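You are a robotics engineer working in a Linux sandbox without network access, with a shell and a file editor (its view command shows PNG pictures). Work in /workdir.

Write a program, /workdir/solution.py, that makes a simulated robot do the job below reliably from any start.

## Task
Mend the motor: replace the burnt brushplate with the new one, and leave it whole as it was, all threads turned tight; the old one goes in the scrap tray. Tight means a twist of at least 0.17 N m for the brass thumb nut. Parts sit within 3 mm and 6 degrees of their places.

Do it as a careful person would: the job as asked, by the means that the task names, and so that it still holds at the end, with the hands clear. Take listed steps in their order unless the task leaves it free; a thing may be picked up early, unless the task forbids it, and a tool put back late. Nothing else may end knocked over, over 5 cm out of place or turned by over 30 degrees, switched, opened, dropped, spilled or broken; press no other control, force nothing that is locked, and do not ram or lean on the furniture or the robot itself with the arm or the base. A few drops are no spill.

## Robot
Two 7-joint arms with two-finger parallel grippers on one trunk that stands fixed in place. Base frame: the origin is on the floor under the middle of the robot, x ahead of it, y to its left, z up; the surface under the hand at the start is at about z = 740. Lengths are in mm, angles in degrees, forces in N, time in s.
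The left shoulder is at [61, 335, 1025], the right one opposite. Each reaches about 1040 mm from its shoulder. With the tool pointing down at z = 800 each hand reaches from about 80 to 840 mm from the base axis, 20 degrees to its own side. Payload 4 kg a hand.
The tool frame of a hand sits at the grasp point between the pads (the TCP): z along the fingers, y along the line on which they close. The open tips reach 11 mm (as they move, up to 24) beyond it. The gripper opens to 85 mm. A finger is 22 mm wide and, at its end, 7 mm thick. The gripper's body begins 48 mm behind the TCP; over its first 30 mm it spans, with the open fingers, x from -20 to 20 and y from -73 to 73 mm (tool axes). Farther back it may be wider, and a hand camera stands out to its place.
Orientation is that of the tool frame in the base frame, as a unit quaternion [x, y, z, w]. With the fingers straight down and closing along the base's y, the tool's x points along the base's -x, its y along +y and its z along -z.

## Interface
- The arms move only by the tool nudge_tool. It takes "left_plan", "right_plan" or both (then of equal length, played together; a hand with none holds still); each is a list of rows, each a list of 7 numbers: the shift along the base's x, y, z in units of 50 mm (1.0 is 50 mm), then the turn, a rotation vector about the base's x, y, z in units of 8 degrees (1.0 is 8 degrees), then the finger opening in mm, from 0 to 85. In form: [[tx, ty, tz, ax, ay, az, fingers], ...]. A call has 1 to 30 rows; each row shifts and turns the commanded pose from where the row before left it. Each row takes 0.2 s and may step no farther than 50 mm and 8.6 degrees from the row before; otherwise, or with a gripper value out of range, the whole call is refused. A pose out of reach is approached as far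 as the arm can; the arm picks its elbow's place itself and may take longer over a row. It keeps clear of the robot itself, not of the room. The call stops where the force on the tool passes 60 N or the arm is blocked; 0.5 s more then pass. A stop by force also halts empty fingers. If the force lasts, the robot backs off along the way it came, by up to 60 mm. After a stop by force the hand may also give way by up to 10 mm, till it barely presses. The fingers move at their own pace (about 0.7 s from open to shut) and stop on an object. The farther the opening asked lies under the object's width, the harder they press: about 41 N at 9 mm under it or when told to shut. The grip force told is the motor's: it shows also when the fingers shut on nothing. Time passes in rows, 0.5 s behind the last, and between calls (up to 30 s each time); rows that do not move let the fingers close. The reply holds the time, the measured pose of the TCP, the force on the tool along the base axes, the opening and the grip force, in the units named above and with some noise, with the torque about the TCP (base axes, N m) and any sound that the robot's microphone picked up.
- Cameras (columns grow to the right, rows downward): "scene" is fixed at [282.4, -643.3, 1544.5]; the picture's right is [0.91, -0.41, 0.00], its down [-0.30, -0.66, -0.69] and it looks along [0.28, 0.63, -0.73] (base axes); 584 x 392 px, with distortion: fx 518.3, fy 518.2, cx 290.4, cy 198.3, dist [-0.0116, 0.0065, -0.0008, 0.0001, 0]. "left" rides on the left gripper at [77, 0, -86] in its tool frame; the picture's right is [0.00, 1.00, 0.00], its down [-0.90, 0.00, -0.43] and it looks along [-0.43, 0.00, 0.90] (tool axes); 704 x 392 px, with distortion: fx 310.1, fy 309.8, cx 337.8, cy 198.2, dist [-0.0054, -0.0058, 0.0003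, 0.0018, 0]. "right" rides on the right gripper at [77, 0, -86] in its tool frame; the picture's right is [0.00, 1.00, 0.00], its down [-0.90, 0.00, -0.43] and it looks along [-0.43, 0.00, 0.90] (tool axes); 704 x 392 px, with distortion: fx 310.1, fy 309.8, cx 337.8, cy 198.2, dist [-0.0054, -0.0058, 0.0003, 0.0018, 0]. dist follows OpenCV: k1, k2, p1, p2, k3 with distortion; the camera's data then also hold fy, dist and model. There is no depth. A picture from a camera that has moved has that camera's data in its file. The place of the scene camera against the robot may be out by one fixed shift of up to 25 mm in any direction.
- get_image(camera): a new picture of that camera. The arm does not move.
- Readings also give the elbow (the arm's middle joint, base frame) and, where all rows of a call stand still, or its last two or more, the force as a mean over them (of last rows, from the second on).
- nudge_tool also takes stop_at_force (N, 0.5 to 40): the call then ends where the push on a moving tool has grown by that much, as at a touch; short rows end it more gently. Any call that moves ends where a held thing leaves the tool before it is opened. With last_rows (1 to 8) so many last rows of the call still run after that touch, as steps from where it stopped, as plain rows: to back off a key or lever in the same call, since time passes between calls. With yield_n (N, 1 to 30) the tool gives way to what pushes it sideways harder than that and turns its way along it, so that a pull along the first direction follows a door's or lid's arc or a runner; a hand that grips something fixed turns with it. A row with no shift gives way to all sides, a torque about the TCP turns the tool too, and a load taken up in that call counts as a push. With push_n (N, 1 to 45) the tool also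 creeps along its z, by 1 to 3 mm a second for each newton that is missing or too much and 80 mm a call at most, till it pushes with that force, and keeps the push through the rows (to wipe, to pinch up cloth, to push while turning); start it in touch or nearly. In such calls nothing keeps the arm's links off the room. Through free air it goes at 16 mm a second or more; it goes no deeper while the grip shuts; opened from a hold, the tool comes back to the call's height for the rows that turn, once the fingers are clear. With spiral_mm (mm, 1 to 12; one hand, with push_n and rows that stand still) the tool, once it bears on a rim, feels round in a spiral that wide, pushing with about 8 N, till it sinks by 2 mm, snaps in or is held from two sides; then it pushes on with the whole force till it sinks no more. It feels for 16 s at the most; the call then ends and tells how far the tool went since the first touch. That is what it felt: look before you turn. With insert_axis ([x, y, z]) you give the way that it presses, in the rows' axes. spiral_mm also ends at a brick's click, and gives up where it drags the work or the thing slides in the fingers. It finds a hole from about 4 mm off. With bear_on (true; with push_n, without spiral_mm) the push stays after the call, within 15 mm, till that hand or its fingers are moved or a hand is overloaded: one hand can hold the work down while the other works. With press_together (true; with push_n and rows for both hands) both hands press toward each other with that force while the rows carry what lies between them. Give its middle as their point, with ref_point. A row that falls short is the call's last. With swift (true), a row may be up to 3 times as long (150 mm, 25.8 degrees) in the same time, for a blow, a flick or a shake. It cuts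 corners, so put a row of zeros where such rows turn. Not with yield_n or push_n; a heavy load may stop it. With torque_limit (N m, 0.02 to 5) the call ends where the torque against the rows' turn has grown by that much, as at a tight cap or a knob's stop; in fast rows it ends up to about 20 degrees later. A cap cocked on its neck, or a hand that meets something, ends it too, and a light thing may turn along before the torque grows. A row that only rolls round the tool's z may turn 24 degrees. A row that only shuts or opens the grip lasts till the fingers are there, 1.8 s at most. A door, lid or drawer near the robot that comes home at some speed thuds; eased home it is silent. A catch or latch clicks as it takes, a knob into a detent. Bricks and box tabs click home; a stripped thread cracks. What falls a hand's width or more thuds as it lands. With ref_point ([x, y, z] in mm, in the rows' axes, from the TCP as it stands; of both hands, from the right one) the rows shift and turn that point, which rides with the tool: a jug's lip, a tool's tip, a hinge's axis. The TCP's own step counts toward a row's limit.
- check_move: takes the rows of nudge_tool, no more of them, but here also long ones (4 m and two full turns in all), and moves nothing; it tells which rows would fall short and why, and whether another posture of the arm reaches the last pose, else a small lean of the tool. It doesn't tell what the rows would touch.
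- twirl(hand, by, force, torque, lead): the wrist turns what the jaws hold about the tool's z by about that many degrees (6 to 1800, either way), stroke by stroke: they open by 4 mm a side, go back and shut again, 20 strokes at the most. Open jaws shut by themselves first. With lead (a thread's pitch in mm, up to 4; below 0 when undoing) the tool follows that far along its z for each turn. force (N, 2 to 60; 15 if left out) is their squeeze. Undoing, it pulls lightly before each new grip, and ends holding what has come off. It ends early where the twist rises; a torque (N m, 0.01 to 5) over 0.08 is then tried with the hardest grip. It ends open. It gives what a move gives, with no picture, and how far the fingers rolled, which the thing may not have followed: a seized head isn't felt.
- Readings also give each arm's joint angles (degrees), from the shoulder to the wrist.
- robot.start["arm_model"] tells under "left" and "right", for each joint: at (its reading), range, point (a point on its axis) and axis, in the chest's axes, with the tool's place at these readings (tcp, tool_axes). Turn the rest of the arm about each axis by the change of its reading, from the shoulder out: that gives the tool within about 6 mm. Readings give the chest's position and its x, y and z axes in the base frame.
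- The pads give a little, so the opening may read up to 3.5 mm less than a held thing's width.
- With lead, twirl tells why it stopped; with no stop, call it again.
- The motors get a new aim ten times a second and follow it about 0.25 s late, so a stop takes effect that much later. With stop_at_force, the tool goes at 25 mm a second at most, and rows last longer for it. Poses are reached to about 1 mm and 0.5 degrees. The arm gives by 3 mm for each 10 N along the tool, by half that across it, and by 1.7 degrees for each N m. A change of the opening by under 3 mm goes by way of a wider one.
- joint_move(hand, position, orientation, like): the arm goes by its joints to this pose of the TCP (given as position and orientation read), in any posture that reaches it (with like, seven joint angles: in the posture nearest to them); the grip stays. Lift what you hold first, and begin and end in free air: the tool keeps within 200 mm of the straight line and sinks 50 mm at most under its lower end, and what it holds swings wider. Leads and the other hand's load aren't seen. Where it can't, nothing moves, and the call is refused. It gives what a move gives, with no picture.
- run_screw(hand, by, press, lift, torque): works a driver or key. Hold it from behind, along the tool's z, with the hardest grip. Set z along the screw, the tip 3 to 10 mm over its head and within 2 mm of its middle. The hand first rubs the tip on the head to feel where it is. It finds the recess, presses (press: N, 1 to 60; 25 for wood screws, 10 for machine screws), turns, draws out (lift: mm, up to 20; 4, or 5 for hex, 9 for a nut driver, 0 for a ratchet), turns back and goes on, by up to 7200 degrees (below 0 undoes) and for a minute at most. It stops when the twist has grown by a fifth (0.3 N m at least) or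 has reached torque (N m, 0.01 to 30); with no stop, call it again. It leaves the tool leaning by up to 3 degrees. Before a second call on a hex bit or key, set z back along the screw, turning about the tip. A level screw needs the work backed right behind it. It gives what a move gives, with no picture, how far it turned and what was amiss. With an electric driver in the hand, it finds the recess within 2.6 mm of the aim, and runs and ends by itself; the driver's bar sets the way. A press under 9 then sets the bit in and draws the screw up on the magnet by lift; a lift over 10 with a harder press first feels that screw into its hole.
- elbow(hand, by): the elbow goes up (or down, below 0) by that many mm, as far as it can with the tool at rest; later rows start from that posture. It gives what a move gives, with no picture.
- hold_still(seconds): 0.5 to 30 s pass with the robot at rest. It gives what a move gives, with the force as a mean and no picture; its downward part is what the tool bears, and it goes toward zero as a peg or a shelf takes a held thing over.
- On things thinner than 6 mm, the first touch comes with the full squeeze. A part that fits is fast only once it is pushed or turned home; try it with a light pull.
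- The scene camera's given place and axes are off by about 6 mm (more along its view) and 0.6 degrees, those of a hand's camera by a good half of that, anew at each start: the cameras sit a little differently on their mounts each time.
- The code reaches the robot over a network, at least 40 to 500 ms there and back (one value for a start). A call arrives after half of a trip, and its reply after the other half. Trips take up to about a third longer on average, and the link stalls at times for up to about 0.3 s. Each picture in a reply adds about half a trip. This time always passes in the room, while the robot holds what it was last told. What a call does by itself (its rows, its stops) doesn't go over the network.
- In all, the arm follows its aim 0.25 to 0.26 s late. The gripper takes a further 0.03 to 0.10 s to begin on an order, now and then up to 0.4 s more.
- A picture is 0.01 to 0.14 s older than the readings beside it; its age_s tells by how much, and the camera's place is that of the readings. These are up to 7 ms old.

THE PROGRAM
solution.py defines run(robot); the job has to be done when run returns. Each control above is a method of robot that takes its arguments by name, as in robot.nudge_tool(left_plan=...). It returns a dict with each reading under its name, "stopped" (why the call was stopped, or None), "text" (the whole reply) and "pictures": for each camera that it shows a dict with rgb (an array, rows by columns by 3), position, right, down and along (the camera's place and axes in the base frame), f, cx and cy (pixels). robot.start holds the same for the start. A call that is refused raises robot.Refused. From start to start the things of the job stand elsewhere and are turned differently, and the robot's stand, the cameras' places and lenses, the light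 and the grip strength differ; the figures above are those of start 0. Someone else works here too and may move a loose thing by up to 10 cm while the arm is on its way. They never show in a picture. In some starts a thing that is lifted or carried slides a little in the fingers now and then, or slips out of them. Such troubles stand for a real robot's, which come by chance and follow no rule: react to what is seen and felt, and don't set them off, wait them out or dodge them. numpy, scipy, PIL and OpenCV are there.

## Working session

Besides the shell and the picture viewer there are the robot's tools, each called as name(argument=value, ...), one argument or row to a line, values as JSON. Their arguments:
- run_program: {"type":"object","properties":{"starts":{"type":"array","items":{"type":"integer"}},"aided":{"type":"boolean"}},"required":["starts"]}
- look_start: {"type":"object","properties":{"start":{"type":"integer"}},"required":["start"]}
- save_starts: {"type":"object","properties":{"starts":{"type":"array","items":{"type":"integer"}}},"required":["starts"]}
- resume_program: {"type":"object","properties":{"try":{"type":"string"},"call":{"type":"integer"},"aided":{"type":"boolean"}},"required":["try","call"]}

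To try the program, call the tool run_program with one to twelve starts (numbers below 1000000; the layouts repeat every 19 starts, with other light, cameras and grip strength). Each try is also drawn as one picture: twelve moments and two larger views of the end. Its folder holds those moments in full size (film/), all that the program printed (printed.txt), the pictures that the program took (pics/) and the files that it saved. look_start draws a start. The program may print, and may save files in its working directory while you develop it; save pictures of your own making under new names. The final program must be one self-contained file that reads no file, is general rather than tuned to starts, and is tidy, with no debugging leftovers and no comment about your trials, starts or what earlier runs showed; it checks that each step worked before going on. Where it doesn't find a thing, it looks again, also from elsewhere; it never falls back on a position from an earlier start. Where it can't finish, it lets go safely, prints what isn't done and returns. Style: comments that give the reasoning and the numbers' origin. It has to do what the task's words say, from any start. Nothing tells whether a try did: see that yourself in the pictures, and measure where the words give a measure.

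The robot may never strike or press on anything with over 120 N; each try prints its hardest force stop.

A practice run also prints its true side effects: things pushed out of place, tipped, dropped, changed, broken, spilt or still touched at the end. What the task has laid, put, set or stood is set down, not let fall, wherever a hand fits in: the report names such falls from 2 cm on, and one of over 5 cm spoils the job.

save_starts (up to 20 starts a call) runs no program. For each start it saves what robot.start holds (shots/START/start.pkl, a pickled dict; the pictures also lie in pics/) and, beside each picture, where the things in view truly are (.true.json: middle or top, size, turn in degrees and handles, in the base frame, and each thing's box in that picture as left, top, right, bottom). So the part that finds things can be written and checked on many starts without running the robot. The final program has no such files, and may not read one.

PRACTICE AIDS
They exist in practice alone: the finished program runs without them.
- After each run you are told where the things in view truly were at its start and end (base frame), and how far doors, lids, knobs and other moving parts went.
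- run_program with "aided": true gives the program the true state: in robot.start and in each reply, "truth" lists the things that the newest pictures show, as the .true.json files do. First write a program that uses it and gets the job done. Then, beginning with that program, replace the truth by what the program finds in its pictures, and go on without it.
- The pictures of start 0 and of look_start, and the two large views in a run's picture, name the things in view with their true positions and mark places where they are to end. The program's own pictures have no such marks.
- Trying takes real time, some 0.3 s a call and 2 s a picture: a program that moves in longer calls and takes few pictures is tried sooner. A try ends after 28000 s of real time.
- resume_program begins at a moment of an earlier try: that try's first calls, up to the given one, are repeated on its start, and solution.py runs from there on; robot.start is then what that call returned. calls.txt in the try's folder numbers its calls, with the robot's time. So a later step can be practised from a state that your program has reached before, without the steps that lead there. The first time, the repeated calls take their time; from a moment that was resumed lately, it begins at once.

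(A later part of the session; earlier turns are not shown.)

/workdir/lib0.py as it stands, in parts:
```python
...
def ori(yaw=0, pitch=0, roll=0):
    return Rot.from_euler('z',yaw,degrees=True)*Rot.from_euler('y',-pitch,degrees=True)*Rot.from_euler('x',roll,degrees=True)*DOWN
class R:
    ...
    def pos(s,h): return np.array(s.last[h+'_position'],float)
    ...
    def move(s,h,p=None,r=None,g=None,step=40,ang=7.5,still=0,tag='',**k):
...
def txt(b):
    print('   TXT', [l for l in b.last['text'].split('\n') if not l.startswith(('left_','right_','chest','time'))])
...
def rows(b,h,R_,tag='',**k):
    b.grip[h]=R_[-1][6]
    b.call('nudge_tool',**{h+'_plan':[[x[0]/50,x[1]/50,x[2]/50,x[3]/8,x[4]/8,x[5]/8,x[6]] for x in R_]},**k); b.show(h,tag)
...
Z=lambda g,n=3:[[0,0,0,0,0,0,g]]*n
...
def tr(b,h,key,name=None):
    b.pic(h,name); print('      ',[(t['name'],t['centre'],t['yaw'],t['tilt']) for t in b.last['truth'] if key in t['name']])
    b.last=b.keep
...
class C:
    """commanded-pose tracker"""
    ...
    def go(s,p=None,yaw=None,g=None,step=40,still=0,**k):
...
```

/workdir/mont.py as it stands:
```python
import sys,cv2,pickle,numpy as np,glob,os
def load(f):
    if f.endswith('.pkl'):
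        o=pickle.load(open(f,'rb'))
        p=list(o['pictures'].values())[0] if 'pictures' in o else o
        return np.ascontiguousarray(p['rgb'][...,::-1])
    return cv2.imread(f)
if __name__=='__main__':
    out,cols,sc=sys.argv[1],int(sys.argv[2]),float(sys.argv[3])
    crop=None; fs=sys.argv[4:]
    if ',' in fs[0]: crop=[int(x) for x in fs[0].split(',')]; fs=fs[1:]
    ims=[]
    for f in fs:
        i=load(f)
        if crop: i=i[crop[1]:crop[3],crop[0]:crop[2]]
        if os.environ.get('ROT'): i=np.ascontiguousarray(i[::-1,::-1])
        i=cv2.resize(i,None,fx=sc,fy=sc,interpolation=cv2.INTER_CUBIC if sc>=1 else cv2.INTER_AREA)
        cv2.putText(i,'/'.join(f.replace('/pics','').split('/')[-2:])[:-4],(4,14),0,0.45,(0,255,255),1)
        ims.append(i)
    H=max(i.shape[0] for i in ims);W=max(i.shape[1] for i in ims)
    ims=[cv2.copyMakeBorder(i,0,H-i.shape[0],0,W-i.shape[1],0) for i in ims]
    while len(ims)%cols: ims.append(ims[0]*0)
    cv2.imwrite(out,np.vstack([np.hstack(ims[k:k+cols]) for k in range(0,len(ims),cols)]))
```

```bash
cd /workdir; D=$(ls -d runs/* | tail -1); echo $D; cat $D/printed.txt | cut -c1-175 | head -24
```

```text
runs/010_start0
down t 746.9 right [635.2, -49.7, 856.6] [-90.    0.   -0.3] F [-0.4, 1.3, 1.4] T [0.0, 0.0, -0.02] gap 19.9 41.2 stop stopped in row 8 (right hand): the force on the tool cha
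       [('insulating disc', [635.0, -50.0, 835.0], -90.0, 0)]
       [('insulating disc', [635.0, -50.0, 835.0], -90.0, 0)]
       [('motor end cover', [428.0, -201.0, 759.0], -90.0, 0)]
       [('motor end cover', [429.0, -201.0, 759.0], -90.0, 0)]
       [('motor end cover', [635.0, -49.0, 873.0], -90.0, 0)]
pre t 767.5 right [634.9, -51.1, 874.7] [-90.    0.2  -0.3] F [-0.7, -1.4, -1.2] T [-0.03, 0.01, 0.01] gap 36.1 40.8 stop  J7 50.2
(0, 0, 0) above [ 0.  -1.1] -> [  1.   -1.  865.8] F [0.0, -0.5, -1.0] T [-0.03, 0.0, 0.03] in 36.1
(1, 0, 0) above [ 1.5 -0.8] -> [  1.5  -0.8 876.1] F [-1.4, -0.5, -0.2] T [-0.06, 0.03, 0.03] STOP 36.1
(2, 0, 0) above [ 1.7 -0.8] -> [  1.4  -0.9 876. ] F [0.1, -0.2, 0.0] T [-0.03, 0.02, 0.02] STOP 36.1
(-1, 0, 0) above [ 0.2 -1.4] -> [ -0.5  -1.3 866.6] F [-0.3, 0.0, -1.9] T [0.0, 0.0, -0.02] in 36.1
(-2, 0, 0) above [-0.8 -0.9] -> [ -1.   -2.5 865.8] F [1.9, -0.2, -1.8] T [0.01, -0.08, -0.02] in 36.1
(0, 1.5, 0) above [ 0.7 -1.3] -> [  1.   -1.1 867. ] F [0.5, -2.8, -1.5] T [-0.07, -0.01, 0.01] in 36.1
(0, -1.5, 0) above [ 1.2 -2.8] -> [  0.2  -2.6 867.4] F [1.0, -0.8, -2.0] T [0.0, 0.03, 0.0] in 36.1
(0, 0, 2) above [ 0.8 -1. ] -> [  0.7  -1.1 876.5] F [0.2, -0.2, -0.6] T [-0.06, 0.0, -0.02] STOP 36.1
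down t 810.3 right [635.7, -51.2, 864.0] [-90.    0.   -0.2] F [-0.2, -0.2, 0.1] T [-0.03, 0.01, -0.01] gap 36.1 40.7 stop stopped in row 10 (right hand): the force on the too
   TXT ["right joints allow a turn about the tool's z of: [250.0, -140.0]", "stopped in row 10 (right hand): the force on the tool changed by as much as was asked; the command
       [('motor end cover', [635.0, -49.0, 834.0], -90.0, 1)]
       [('motor end cover', [635.0, -50.0, 831.0], -91.0, 0)]
       [('brass thumb nut', [485.0, -19.0, 751.0], 48.0, 70), ('brass thumb nut', [501.0, -99.0, 753.0], -70.0, 0)]
       [('brass thumb nut', [485.0, -19.0, 751.0], 48.0, 70), ('brass thumb nut', [501.0, -100.0, 753.0], -71.0, 0)]
       [('brass thumb nut', [485.0, -19.0, 751.0], 48.0, 70), ('brass thumb nut', [637.0, -90.0, 867.0], -51.0, 0)]
(0, 0, 0) above [ 1.5 -2. ] -> [ -0.2   0.3 882.2] F [1.8, 2.1, 1.6] T [0.02, -0.04, 0.03] STOP 24.3
(1, 0, 0) above [ 1.5 -1.5] -> [  1.3  -1.5 887.4] F [-0.5, -0.5, -0.1] T [0.01, -0.01, -0.01] STOP 24.3
```

```bash
cd /workdir; tail -1 runs/010_start0/calls.txt; cat > body.py <<'EOF'
def run(robot):
    b=R(robot); h='right'; b.grip[h]=0; b.keep=robot.start; c=C(b,h)
    rows(b,h,[[0,0,-1,0,0,0,0]]*2+Z(36,1)+[[0,0,-2,0,0,0,36]]*2,'regrip')
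    for i in range(7):
        rows(b,h,Z(36,1)+[[0,0,0,0,0,24,36]]*12+Z(19,1),'back')
        rows(b,h,[[0,0,-24/360,0,0,-24,19]]*12+Z(19,2),'turn',torque_limit=0.1)
        if b.last['stopped']: print(b.last['stopped']); break
        if i in (3,5): tr(b,h,'nut')
    tr(b,h,'nut')
    rows(b,h,Z(36,1)+[[0,0,0,0,0,24,36]]*3+Z(0,3),'back')
    for i in range(8):
        rows(b,h,[[0,0,0,0,0,-2,0]]*2+Z(0,4),'tighten'); txt(b)
        if i in (2,7): tr(b,h,'nut')
    rows(b,h,Z(36,3),'open')
    rows(b,h,[[0,0,20,0,0,0,36]]*2,'up'); c=C(b,h)
    c.go([485,-19,920],-180); c.go([485,-19,830],-90); tr(b,h,'nut','lying0'); 
    c.go([485,-19,830],0); tr(b,h,'nut','lying1')
EOF
cat lib0.py body.py > solution.py
```

```text
371 875.3 s get_image
```

resume_program(
  try="010_start0",
  call=371,
  aided=true,
)

```text
start 0: the program ran to its end; ended at 954 s after 28 calls; force stops 0; side effects: none; picture: runs/011_start0/film.png
truly, at the start (base frame, mm): new brushplate middle [519.0, 130.0, 747.0], turned -38.0 degrees; motor end cover middle [635.0, -50.0, 831.0], turned -90.0 degrees; brass thumb nut middle [635.0, -12.0, 850.0], turned -90.0 degrees; brass thumb nut middle [635.0, -88.0, 850.0], turned -90.0 degrees; scrap tray top [656.0, -320.0, 744.0], turned -116.0 degrees
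truly, at the end (base frame, mm): new brushplate middle [635.0, -50.0, 822.0], turned -90.0 degrees; insulating disc middle [635.0, -50.0, 835.0], turned -90.0 degrees; motor end cover middle [635.0, -49.0, 831.0], turned -90.0 degrees; brass thumb nut middle [485.0, -19.0, 751.0], turned 48.0 degrees; brass thumb nut middle [635.0, -88.0, 853.0], turned 149.0 degrees; burnt brushplate middle [655.0, -321.0, 751.0], turned -90.0 degrees; scrap tray top [656.0, -320.0, 744.0], turned -116.0 degrees; scrap tray middle [656.0, -320.0, 752.0], turned -116.0 degrees; motor leaflet middle [959.0, 1.0, 873.0], turned -95.0 degrees
0], -179.0, 0)]
back t 926.9 right [634.6, -88.0, 875.2] [37.1  0.1  0.1] F [0.2, -0.3, 1.6] T [-0.01, -0.08, 0.0] gap 24.8 40.7 stop  J7 161.6
tighten t 929.0 right [634.6, -88.0, 875.1] [33.   0.1 -0. ] F [-0.5, -0.3, 0.9] T [0.02, 0.04, -0.01] gap 24.8 41.0 stop  J7 157.6
   TXT ["right joints allow a turn about the tool's z of: [360.0, -20.0]"]
tighten t 931.0 right [634.6, -88.0, 875.1] [29.1  0.1 -0. ] F [-0.6, 0.7, -0.2] T [0.03, 0.01, 0.02] gap 24.8 41.0 stop  J7 153.8
   TXT ["right joints allow a turn about the tool's z of: [360.0, -20.0]"]
tighten t 933.1 right [634.5, -87.9, 875.1] [25.1  0.1 -0. ] F [-1.0, 0.5, 2.9] T [-0.02, 0.0, 0.02] gap 24.8 40.5 stop  J7 149.9
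   TXT ["right joints allow a turn about the tool's z of: [360.0, -20.0]"]
       [('brass thumb nut', [485.0, -19.0, 751.0], 48.0, 70), ('brass thumb nut', [635.0, -88.0, 853.0], 169.0, 0)]
tighten t 935.8 right [634.5, -87.9, 875.1] [21.2  0.1 -0. ] F [0.3, -0.5, -0.6] T [0.0, -0.02, 0.05] gap 24.8 41.1 stop  J7 146.1
   TXT ["right joints allow a turn about the tool's z of: [360.0, -30.0]"]
tighten t 937.9 right [634.6, -87.9, 875.1] [17.   0.2 -0. ] F [-2.2, 0.1, -0.1] T [-0.02, -0.01, 0.01] gap 24.8 40.8 stop  J7 142.2
   TXT ["right joints allow a turn about the tool's z of: [360.0, -30.0]"]
tighten t 940.0 right [634.6, -87.9, 875.1] [13.1  0.3 -0. ] F [-3.0, -0.6, 0.2] T [-0.03, 0.03, 0.06] gap 24.8 40.8 stop  J7 138.2
   TXT ["right joints allow a turn about the tool's z of: [360.0, -40.0]"]
tighten t 942.1 right [634.6, -87.8, 875.1] [ 8.9  0.3 -0. ] F [-3.4, 0.0, 1.5] T [-0.02, 0.03, 0.01] gap 24.8 40.3 stop  J7 134.2
   TXT ["right joints allow a turn about the tool's z of: [360.0, -40.0]"]
tighten t 944.1 right [634.6, -87.8, 875.0] [5.3 0.2 0.1] F [0.7, 0.3, 3.2] T [-0.02, 0.03, -0.01] gap 24.8 41.2 stop  J7 130.5
   TXT ["right joints allow a turn about the tool's z of: [350.0, -40.0]"]
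       [('brass thumb nut', [485.0, -19.0, 751.0], 48.0, 70), ('brass thumb nut', [635.0, -88.0, 853.0], 149.0, 0)]
open t 946.4 right [634.6, -87.8, 873.8] [5.3 0.2 0.1] F [0.1, -0.9, 0.6] T [0.01, 0.0, 0.04] gap 36.4 0.0 stop  J7 130.5
up t 947.7 right [635.2, -87.6, 913.8] [5.3 0.2 0.1] F [0.2, -0.6, 0.5] T [0.03, 0.04, -0.01] gap 36.4 0.1 stop  J7 132.7
       [('brass thumb nut', [485.0, -19.0, 751.0], 48.0, 70), ('brass thumb nut', [635.0, -88.0, 853.0], 149.0, 0)]
       [('brass thumb nut', [485.0, -19.0, 751.0], 48.0, 70), ('brass thumb nut', [635.0, -88.0, 853.0], 149.0, 0)]
```

```bash
cd /workdir; D=$(ls -d runs/* | tail -1); echo $D; cat $D/printed.txt | grep -v "TXT \[\"right joints allow a turn about the tool's z of: \[[-0-9., ]*\]\"\]" | cut -c1-175 | head -34;  E=runs/010_start0; python3 mont.py v/a.png 4 1.25 150,40,530,372 runs/009_start0/new[56].pkl $E/disc7.pkl $E/cover[468].pkl $E/nut[0123].pkl $D/lying*.pkl
```

```text
runs/011_start0
regrip t 878.5 right [634.6, -89.0, 876.3] [91.9  0.   0.2] F [-0.3, -0.1, 0.7] T [0.0, 0.03, 0.0] gap 36.4 0.0 stop  J7 -85.4
back t 884.6 right [634.5, -88.0, 877.4] [19.9 -0.1  0.2] F [-0.5, 2.5, -0.2] T [-0.06, -0.01, 0.01] gap 24.7 20.0 stop  J7 145.9
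turn t 890.1 right [635.3, -88.4, 876.6] [91.8  0.   0.2] F [-1.8, 1.1, -0.2] T [0.03, -0.06, 0.01] gap 24.7 19.8 stop  J7 -85.6
back t 896.4 right [635.0, -88.0, 876.6] [20.3 -0.3  0.5] F [-0.4, 0.8, 0.0] T [0.03, 0.02, 0.04] gap 24.1 19.0 stop  J7 146.7
turn t 902.0 right [634.8, -88.1, 875.6] [91.6 -0.1  0.6] F [0.1, 2.5, 0.7] T [0.15, -0.09, 0.0] gap 24.1 18.2 stop  J7 -83.4
back t 908.8 right [634.4, -87.9, 875.2] [19.9 -0.1  0.2] F [-0.5, 2.6, -0.3] T [0.14, 0.0, 0.01] gap 24.8 19.9 stop  J7 146.1
turn t 914.3 right [635.1, -88.4, 874.4] [91.9 -0.1  0.4] F [-0.4, 2.9, 2.3] T [0.11, -0.02, -0.04] gap 24.8 19.7 stop  J7 -85.0
back t 920.6 right [634.9, -88.0, 874.6] [20.2 -0.2  0.3] F [-0.7, 2.8, 2.5] T [0.01, -0.01, -0.01] gap 24.8 20.8 stop  J7 146.7
turn t 922.5 right [634.7, -87.7, 874.7] [-35.   -0.2  -0.1] F [0.5, 1.5, 1.2] T [-0.07, -0.01, -0.01] gap 24.8 20.3 stop stopped in row 4 (right hand): the torque grew by the
stopped in row 4 (right hand): the torque grew by the amount asked; the commanded pose is now the measured one
       [('brass thumb nut', [485.0, -19.0, 751.0], 48.0, 70), ('brass thumb nut', [635.0, -88.0, 853.0], -179.0, 0)]
back t 926.9 right [634.6, -88.0, 875.2] [37.1  0.1  0.1] F [0.2, -0.3, 1.6] T [-0.01, -0.08, 0.0] gap 24.8 40.7 stop  J7 161.6
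tighten t 929.0 right [634.6, -88.0, 875.1] [33.   0.1 -0. ] F [-0.5, -0.3, 0.9] T [0.02, 0.04, -0.01] gap 24.8 41.0 stop  J7 157.6
tighten t 931.0 right [634.6, -88.0, 875.1] [29.1  0.1 -0. ] F [-0.6, 0.7, -0.2] T [0.03, 0.01, 0.02] gap 24.8 41.0 stop  J7 153.8
tighten t 933.1 right [634.5, -87.9, 875.1] [25.1  0.1 -0. ] F [-1.0, 0.5, 2.9] T [-0.02, 0.0, 0.02] gap 24.8 40.5 stop  J7 149.9
       [('brass thumb nut', [485.0, -19.0, 751.0], 48.0, 70), ('brass thumb nut', [635.0, -88.0, 853.0], 169.0, 0)]
tighten t 935.8 right [634.5, -87.9, 875.1] [21.2  0.1 -0. ] F [0.3, -0.5, -0.6] T [0.0, -0.02, 0.05] gap 24.8 41.1 stop  J7 146.1
tighten t 937.9 right [634.6, -87.9, 875.1] [17.   0.2 -0. ] F [-2.2, 0.1, -0.1] T [-0.02, -0.01, 0.01] gap 24.8 40.8 stop  J7 142.2
tighten t 940.0 right [634.6, -87.9, 875.1] [13.1  0.3 -0. ] F [-3.0, -0.6, 0.2] T [-0.03, 0.03, 0.06] gap 24.8 40.8 stop  J7 138.2
tighten t 942.1 right [634.6, -87.8, 875.1] [ 8.9  0.3 -0. ] F [-3.4, 0.0, 1.5] T [-0.02, 0.03, 0.01] gap 24.8 40.3 stop  J7 134.2
tighten t 944.1 right [634.6, -87.8, 875.0] [5.3 0.2 0.1] F [0.7, 0.3, 3.2] T [-0.02, 0.03, -0.01] gap 24.8 41.2 stop  J7 130.5
       [('brass thumb nut', [485.0, -19.0, 751.0], 48.0, 70), ('brass thumb nut', [635.0, -88.0, 853.0], 149.0, 0)]
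open t 946.4 right [634.6, -87.8, 873.8] [5.3 0.2 0.1] F [0.1, -0.9, 0.6] T [0.01, 0.0, 0.04] gap 36.4 0.0 stop  J7 130.5
up t 947.7 right [635.2, -87.6, 913.8] [5.3 0.2 0.1] F [0.2, -0.6, 0.5] T [0.03, 0.04, -0.01] gap 36.4 0.1 stop  J7 132.7
       [('brass thumb nut', [485.0, -19.0, 751.0], 48.0, 70), ('brass thumb nut', [635.0, -88.0, 853.0], 149.0, 0)]
       [('brass thumb nut', [485.0, -19.0, 751.0], 48.0, 70), ('brass thumb nut', [635.0, -88.0, 853.0], 149.0, 0)]
```

View /workdir/v/a.png

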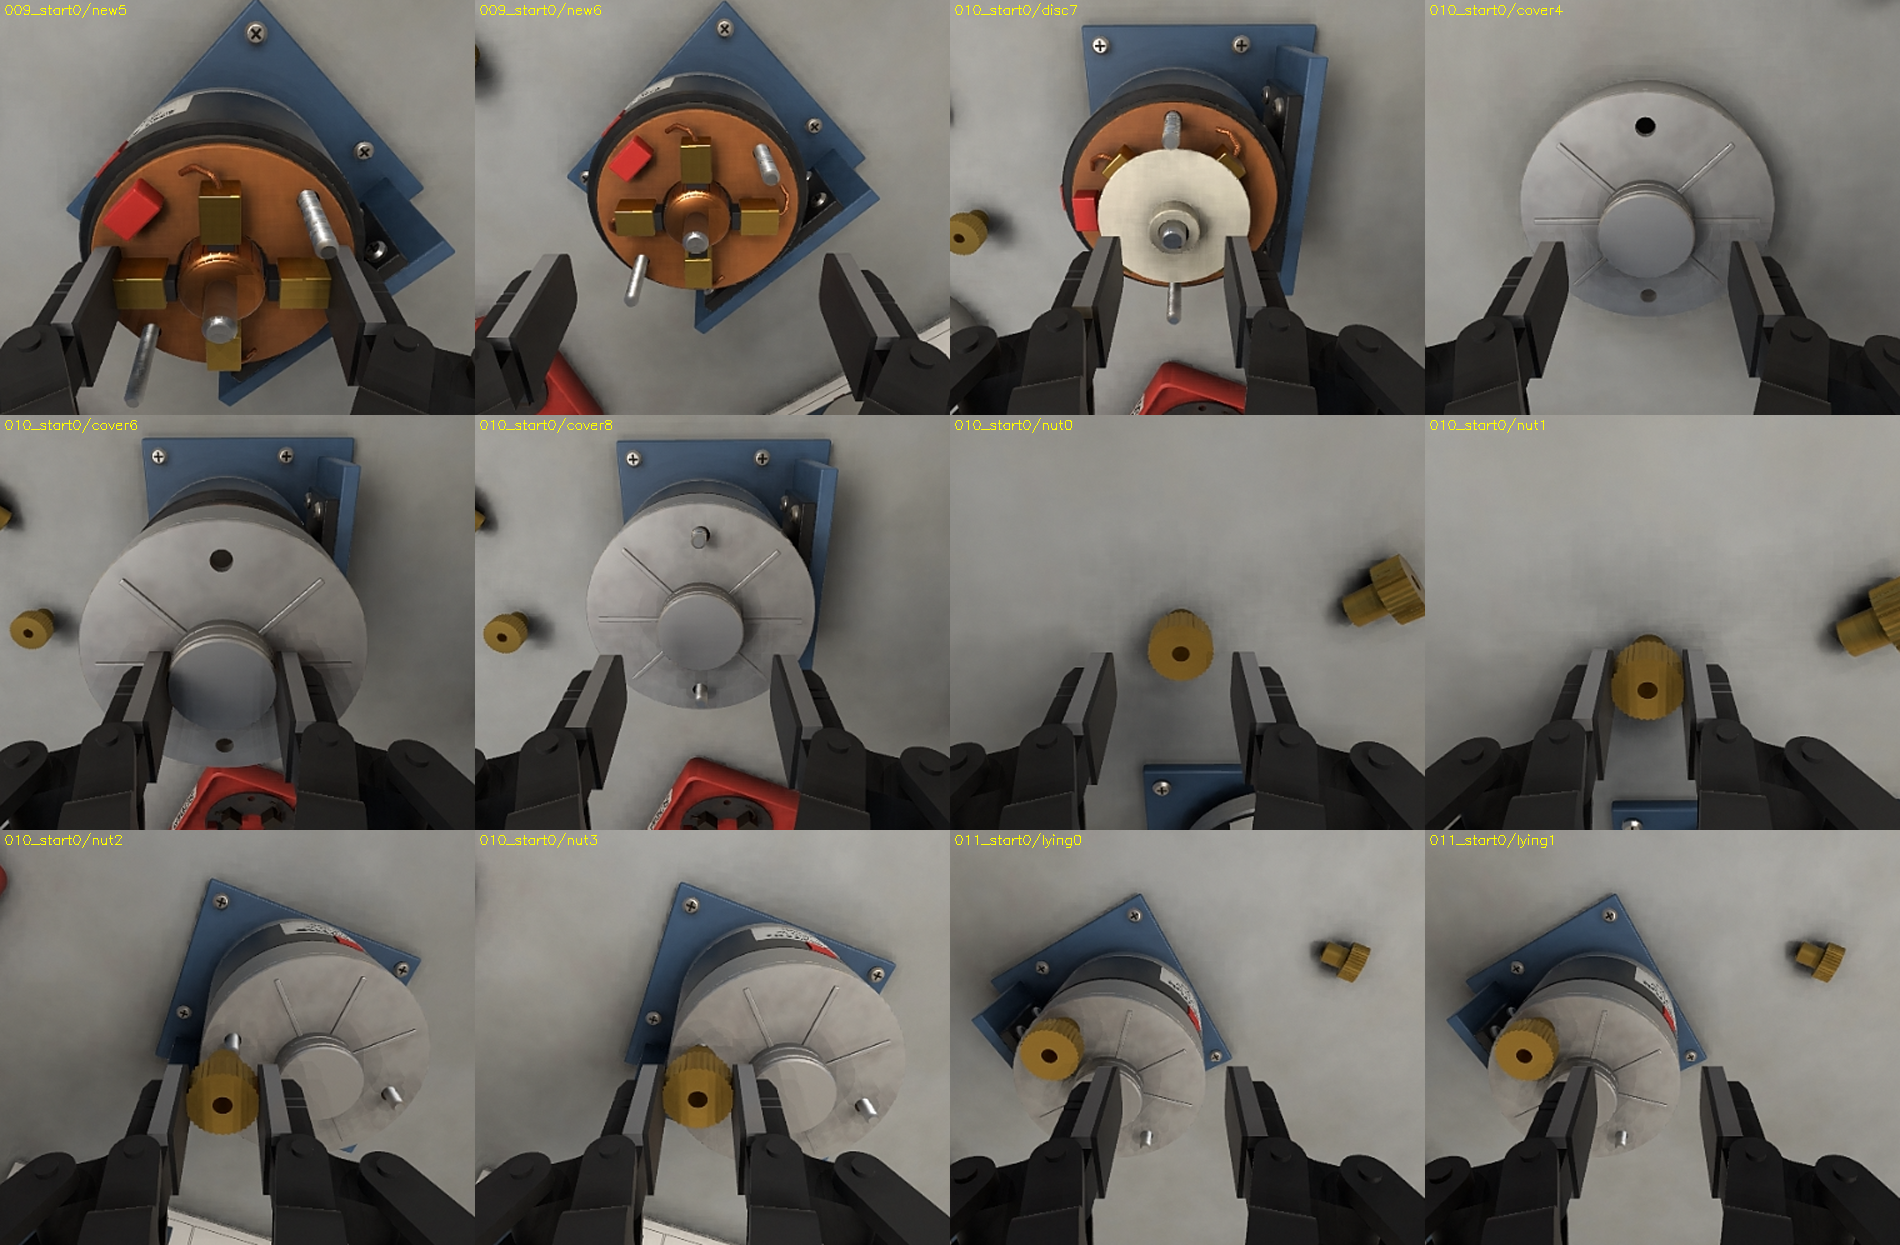

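```bash
cd /workdir; cat > body.py <<'EOF'
def ori2(yaw,pitch): return ori(yaw,pitch)
def run(robot):
    b=R(robot); h='right'; b.grip[h]=0; b.keep=robot.start; c=C(b,h)
    rows(b,h,[[0,0,-1,0,0,0,0]]*2+Z(36,1)+[[0,0,-1.5,0,0,0,36]]*2,'regrip')
    for i in range(6):
        rows(b,h,Z(36,1)+[[0,0,0,0,0,24,36]]*12+Z(0,1),'back')
        rows(b,h,[[0,0,-24/360,0,0,-24,0]]*12+Z(0,2),'turn',torque_limit=0.22)
        if b.last['stopped']: print(b.last['stopped']); break
        if i in (4,5): tr(b,h,'nut')
    if not b.last['stopped']:
        rows(b,h,Z(36,1)+[[0,0,0,0,0,24,36]]*12+Z(0,1),'back')
        rows(b,h,[[0,0,-8/360,0,0,-8,0]]*28+Z(0,2),'slow',torque_limit=0.2)
    rows(b,h,Z(0,4),'still'); txt(b)
    tr(b,h,'nut')
    rows(b,h,Z(36,1)+[[0,0,0,0,0,20,36]]*3+Z(0,3),'back')
    for i in range(12):
        rows(b,h,[[0,0,0,0,0,-1 if i<6 else -3,0]]*1+Z(0,4),'tighten'); txt(b)
        if i in (5,11): tr(b,h,'nut')
    rows(b,h,Z(36,3),'open')
    rows(b,h,[[0,0,20,0,0,0,36]]*2,'up')
    j=b.last['right_joint angles'][6]
    rows(b,h,[[-20,8,0,0,0,-j/7,36]]*7,'centre')
    t=[t for t in b.last['truth'] if 'nut' in t['name']] if 0 else None
    u=np.array([-17,11,0.]);u/=np.linalg.norm(u)
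    yaw=np.degrees(np.arctan2(u[1],u[0]))-180   # camera on the head's side
    print('yaw',yaw)
    head=np.array([485,-19,751])+7*(u*0.94+[0,0,0.34])
    b.move(h,[485,-19,860],ori(-90)); b.move(h,[485,-19,830],ori(yaw)); tr(b,h,'nut','lying0')
    r=ori(yaw,30); tz=r.apply([0,0,1])
    b.move(h,head-tz*(17+40),r,g=44); tr(b,h,'nut','lying1')
    b.move(h,head-tz*17,r,step=4,stop_at_force=4); rows(b,h,Z(0,2),'shut'); tr(b,h,'nut','lying2')
    b.move(h,b.pos(h)+[0,0,30])
    r=ori(yaw,-40); tz=r.apply([0,0,1])
    b.move(h,np.array([470,-19,770])-tz*17,r); tr(b,h,'nut','lying3')
    b.move(h,b.pos(h)-[0,0,20],step=1.5,stop_at_force=3); tr(b,h,'nut')
    rows(b,h,Z(40,2),'open'); b.move(h,b.pos(h)-tz*40); tr(b,h,'nut','lying4')
EOF
cat lib0.py body.py > solution.py
```

```text
(no output)
```

resume_program(
  try="010_start0",
  call=371,
  aided=true,
)

```text
start 0: the program ran to its end; ended at 1026 s after 53 calls; force stops 0; side effects: none; picture: runs/012_start0/film.png
truly, at the start (base frame, mm): new brushplate middle [519.0, 130.0, 747.0], turned -38.0 degrees; motor end cover middle [635.0, -50.0, 831.0], turned -90.0 degrees; brass thumb nut middle [635.0, -12.0, 850.0], turned -90.0 degrees; brass thumb nut middle [635.0, -88.0, 850.0], turned -90.0 degrees; scrap tray top [656.0, -320.0, 744.0], turned -116.0 degrees
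truly, at the end (base frame, mm): motor end cover middle [636.0, -50.0, 831.0], turned -91.0 degrees; brass thumb nut middle [470.0, -21.0, 753.0], turned 66.0 degrees; brass thumb nut middle [635.0, -88.0, 850.0], turned -89.0 degrees; burnt brushplate middle [655.0, -321.0, 751.0], turned -90.0 degrees; scrap tray top [656.0, -320.0, 744.0], turned -116.0 degrees; scrap tray middle [656.0, -320.0, 752.0], turned -116.0 degrees; motor leaflet middle [959.0, 1.0, 873.0], turned -95.0 degrees
 nut', [635.0, -88.0, 850.0], -89.0, 0)]
open t 998.8 right [634.6, -88.5, 873.9] [-109.5    0.2    0.3] F [1.0, 0.4, -0.2] T [0.0, 0.03, -0.01] gap 36.2 0.2 stop  J7 19.1
up t 1000.1 right [635.2, -88.1, 915.0] [-109.5    0.2    0.3] F [-0.4, -0.1, -0.2] T [0.01, -0.01, -0.03] gap 36.2 0.0 stop  J7 21.3
centre t 1002.4 right [495.5, -32.2, 915.2] [-130.7   -0.1    0. ] F [0.4, 0.1, 0.1] T [0.03, 0.02, -0.01] gap 36.2 0.0 stop  J7 -21.1
yaw -32.905242922987895
 t 1004.5 right [484.7, -17.4, 858.5] [-89.8   0.3  -0.3] F [0.4, 0.9, -0.5] T [-0.03, 0.0, -0.03] gap 36.2 0.0 stop  J7 12.0
 t 1007.0 right [484.0, -20.6, 830.3] [-32.9   0.1   0.4] F [-0.1, -0.7, 0.3] T [-0.04, 0.01, 0.01] gap 36.2 0.1 stop  J7 63.8
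       [('brass thumb nut', [485.0, -19.0, 751.0], 48.0, 70), ('brass thumb nut', [635.0, -88.0, 850.0], -89.0, 0)]
 t 1009.4 right [456.6, -0.2, 802.0] [-37.1 -25.  -17.8] F [1.1, 0.3, -0.3] T [-0.01, -0.02, -0.06] gap 44.3 0.0 stop  J7 35.2
       [('brass thumb nut', [485.0, -19.0, 751.0], 48.0, 70), ('brass thumb nut', [635.0, -88.0, 850.0], -89.0, 0)]
 t 1012.9 right [471.6, -10.8, 768.0] [-37.2 -24.8 -17.7] F [0.2, 0.9, -0.4] T [0.01, 0.02, 0.03] gap 44.3 0.0 stop  J7 34.5
shut t 1014.6 right [471.4, -11.2, 768.3] [-36.4 -24.5 -17.2] F [0.1, 0.0, 0.8] T [0.04, -0.01, -0.02] gap 26.2 40.5 stop  J7 35.1
       [('brass thumb nut', [485.0, -21.0, 751.0], 51.0, 70), ('brass thumb nut', [635.0, -88.0, 850.0], -89.0, 0)]
 t 1016.3 right [470.6, -13.0, 798.5] [-36.4 -24.4 -17. ] F [0.3, 0.3, -1.5] T [-0.01, 0.03, 0.0] gap 26.2 41.5 stop  J7 37.1
 t 1019.2 right [480.2, -22.2, 784.9] [-40.3  32.6  24.6] F [0.0, -0.1, -0.6] T [0.0, -0.04, 0.03] gap 26.2 40.6 stop  J7 91.6
       [('brass thumb nut', [470.0, -18.0, 763.0], 65.0, 10), ('brass thumb nut', [635.0, -88.0, 850.0], -89.0, 0)]
 t 1022.4 right [480.6, -23.3, 775.4] [-40.2  32.6  24.2] F [-0.2, -0.2, 0.4] T [0.0, 0.0, 0.01] gap 26.2 40.9 stop stopped in row 9 (right hand): the force on the tool changed by as muc J7 92.1
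       [('brass thumb nut', [471.0, -18.0, 754.0], 65.0, 9), ('brass thumb nut', [635.0, -88.0, 850.0], -89.0, 0)]
open t 1024.5 right [480.6, -23.3, 775.4] [-40.2  32.6  24.2] F [0.0, -1.1, 0.3] T [-0.01, -0.01, 0.03] gap 40.4 0.0 stop  J7 92.1
 t 1025.6 right [502.0, -36.2, 804.9] [-40.4  32.5  24.4] F [-0.6, 0.8, -0.2] T [-0.04, 0.0, 0.02] gap 40.4 0.1 stop  J7 94.6
       [('brass thumb nut', [470.0, -21.0, 753.0], 66.0, 0), ('brass thumb nut', [635.0, -88.0, 850.0], -89.0, 0)]
```

```bash
cd /workdir; D=$(ls -d runs/* | tail -1); echo $D; cat $D/printed.txt | grep -v "TXT \[\"right joints allow a turn about the tool's z of: \[[-0-9., ]*\]\"\]" | cut -c1-175 | head -42 | tail -34; python3 mont.py v/a.png 5 1.0 150,40,530,372 $D/lying*.pkl
```

```text
runs/012_start0
turn t 926.2 right [635.0, -87.8, 874.6] [91.8 -0.1  0.6] F [0.3, 3.0, 0.3] T [0.18, -0.09, 0.0] gap 24.8 41.4 stop  J7 -85.6
back t 933.1 right [635.4, -87.7, 875.0] [20.1 -0.1  0.1] F [0.5, 2.2, 1.8] T [0.04, 0.02, 0.01] gap 24.4 40.3 stop  J7 146.1
turn t 939.4 right [634.9, -87.7, 873.9] [91.8 -0.2  0.7] F [-2.9, 2.9, 1.4] T [0.15, 0.02, 0.02] gap 24.4 41.4 stop  J7 -82.8
       [('brass thumb nut', [485.0, -19.0, 751.0], 48.0, 70), ('brass thumb nut', [635.0, -88.0, 851.0], 19.0, 0)]
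back t 946.9 right [635.2, -87.9, 874.6] [20.4 -0.3  0.3] F [-1.2, 1.2, 4.3] T [0.13, -0.02, 0.03] gap 24.7 41.0 stop  J7 147.0
turn t 953.8 right [635.1, -88.0, 873.9] [92.3 -0.1  0.7] F [-1.6, 1.7, 5.3] T [0.15, -0.06, -0.01] gap 24.7 40.6 stop  J7 -84.9
       [('brass thumb nut', [485.0, -19.0, 751.0], 48.0, 70), ('brass thumb nut', [635.0, -88.0, 850.0], 90.0, 0)]
back t 961.3 right [635.5, -87.7, 874.7] [20.  -0.5  0.1] F [0.5, 0.7, 5.4] T [0.04, 0.02, -0.02] gap 24.7 40.4 stop  J7 145.7
slow t 967.3 right [634.9, -88.0, 874.1] [-145.3    0.2    0.2] F [-0.3, -0.6, 1.8] T [0.02, -0.06, 0.05] gap 24.7 40.8 stop stopped in row 22 (right hand): the torque grew by
still t 969.0 right [634.9, -88.0, 874.1] [-145.3    0.2    0.2] F [-1.0, -0.7, 0.1] T [0.09, -0.06, 0.06] gap 24.7 40.8 stop  J7 -11.8
       [('brass thumb nut', [485.0, -19.0, 751.0], 48.0, 70), ('brass thumb nut', [635.0, -88.0, 850.0], -72.0, 0)]
back t 973.3 right [635.0, -87.5, 873.5] [-85.4   0.1   0.1] F [3.0, 1.4, -0.6] T [0.01, 0.22, -0.1] gap 24.7 40.8 stop  J7 42.2
tighten t 975.2 right [635.0, -87.5, 873.5] [-86.2   0.    0.2] F [3.2, 2.6, -0.6] T [0.01, 0.21, 0.03] gap 24.7 41.1 stop  J7 41.5
tighten t 977.1 right [635.0, -87.5, 873.5] [-87.2   0.2  -0. ] F [2.9, 1.0, 0.5] T [0.1, -0.04, 0.14] gap 24.0 40.7 stop  J7 40.5
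tighten t 978.9 right [635.0, -87.5, 873.5] [-88.1   0.2   0.2] F [3.0, 2.1, -0.6] T [-0.01, -0.14, 0.21] gap 24.0 40.9 stop  J7 39.8
tighten t 980.8 right [635.0, -87.6, 873.4] [-89.2   0.2   0.2] F [4.3, 1.2, 0.4] T [0.04, 0.22, -0.02] gap 24.0 40.9 stop  J7 38.7
tighten t 982.7 right [635.1, -87.6, 873.4] [-90.3   0.2   0.1] F [3.5, 0.8, 0.0] T [0.04, 0.0, 0.17] gap 24.0 40.2 stop  J7 37.8
tighten t 984.6 right [635.1, -87.6, 873.3] [-91.1   0.2   0.2] F [4.0, 1.1, -0.6] T [0.01, 0.19, -0.04] gap 24.0 41.0 stop  J7 36.9
       [('brass thumb nut', [485.0, -19.0, 751.0], 48.0, 70), ('brass thumb nut', [635.0, -88.0, 850.0], -76.0, 0)]
tighten t 987.1 right [635.1, -87.6, 873.2] [-94.3   0.2   0.3] F [1.8, 2.0, -1.3] T [0.07, 0.01, 0.28] gap 24.0 40.9 stop  J7 34.1
tighten t 989.0 right [635.1, -87.7, 873.2] [-97.    0.3   0.3] F [3.9, 1.2, 0.9] T [0.01, 0.06, 0.07] gap 24.0 41.2 stop  J7 31.5
tighten t 990.9 right [635.1, -87.6, 873.1] [-99.9   0.4   0.3] F [2.4, 0.5, 0.2] T [0.18, 0.18, 0.13] gap 24.4 40.7 stop  J7 28.8
tighten t 992.8 right [635.2, -87.5, 873.0] [-102.9    0.4    0.1] F [2.9, 1.2, 0.1] T [-0.05, -0.14, 0.36] gap 24.4 40.7 stop  J7 26.1
tighten t 994.6 right [635.1, -87.5, 872.8] [-105.8    0.1    0.3] F [3.9, 2.0, -0.3] T [0.13, 0.15, 0.26] gap 24.4 40.5 stop  J7 23.0
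tighten t 996.5 right [635.2, -87.6, 872.8] [-109.     0.2    0.3] F [2.7, 2.2, 0.2] T [0.16, 0.12, 0.2] gap 24.4 40.9 stop  J7 19.8
       [('brass thumb nut', [485.0, -19.0, 751.0], 48.0, 70), ('brass thumb nut', [635.0, -88.0, 850.0], -89.0, 0)]
open t 998.8 right [634.6, -88.5, 873.9] [-109.5    0.2    0.3] F [1.0, 0.4, -0.2] T [0.0, 0.03, -0.01] gap 36.2 0.2 stop  J7 19.1
up t 1000.1 right [635.2, -88.1, 915.0] [-109.5    0.2    0.3] F [-0.4, -0.1, -0.2] T [0.01, -0.01, -0.03] gap 36.2 0.0 stop  J7 21.3
centre t 1002.4 right [495.5, -32.2, 915.2] [-130.7   -0.1    0. ] F [0.4, 0.1, 0.1] T [0.03, 0.02, -0.01] gap 36.2 0.0 stop  J7 -21.1
yaw -32.905242922987895
 t 1004.5 right [484.7, -17.4, 858.5] [-89.8   0.3  -0.3] F [0.4, 0.9, -0.5] T [-0.03, 0.0, -0.03] gap 36.2 0.0 stop  J7 12.0
 t 1007.0 right [484.0, -20.6, 830.3] [-32.9   0.1   0.4] F [-0.1, -0.7, 0.3] T [-0.04, 0.01, 0.01] gap 36.2 0.1 stop  J7 63.8
       [('brass thumb nut', [485.0, -19.0, 751.0], 48.0, 70), ('brass thumb nut', [635.0, -88.0, 850.0], -89.0, 0)]
 t 1009.4 right [456.6, -0.2, 802.0] [-37.1 -25.  -17.8] F [1.1, 0.3, -0.3] T [-0.01, -0.02, -0.06] gap 44.3 0.0 stop  J7 35.2
```

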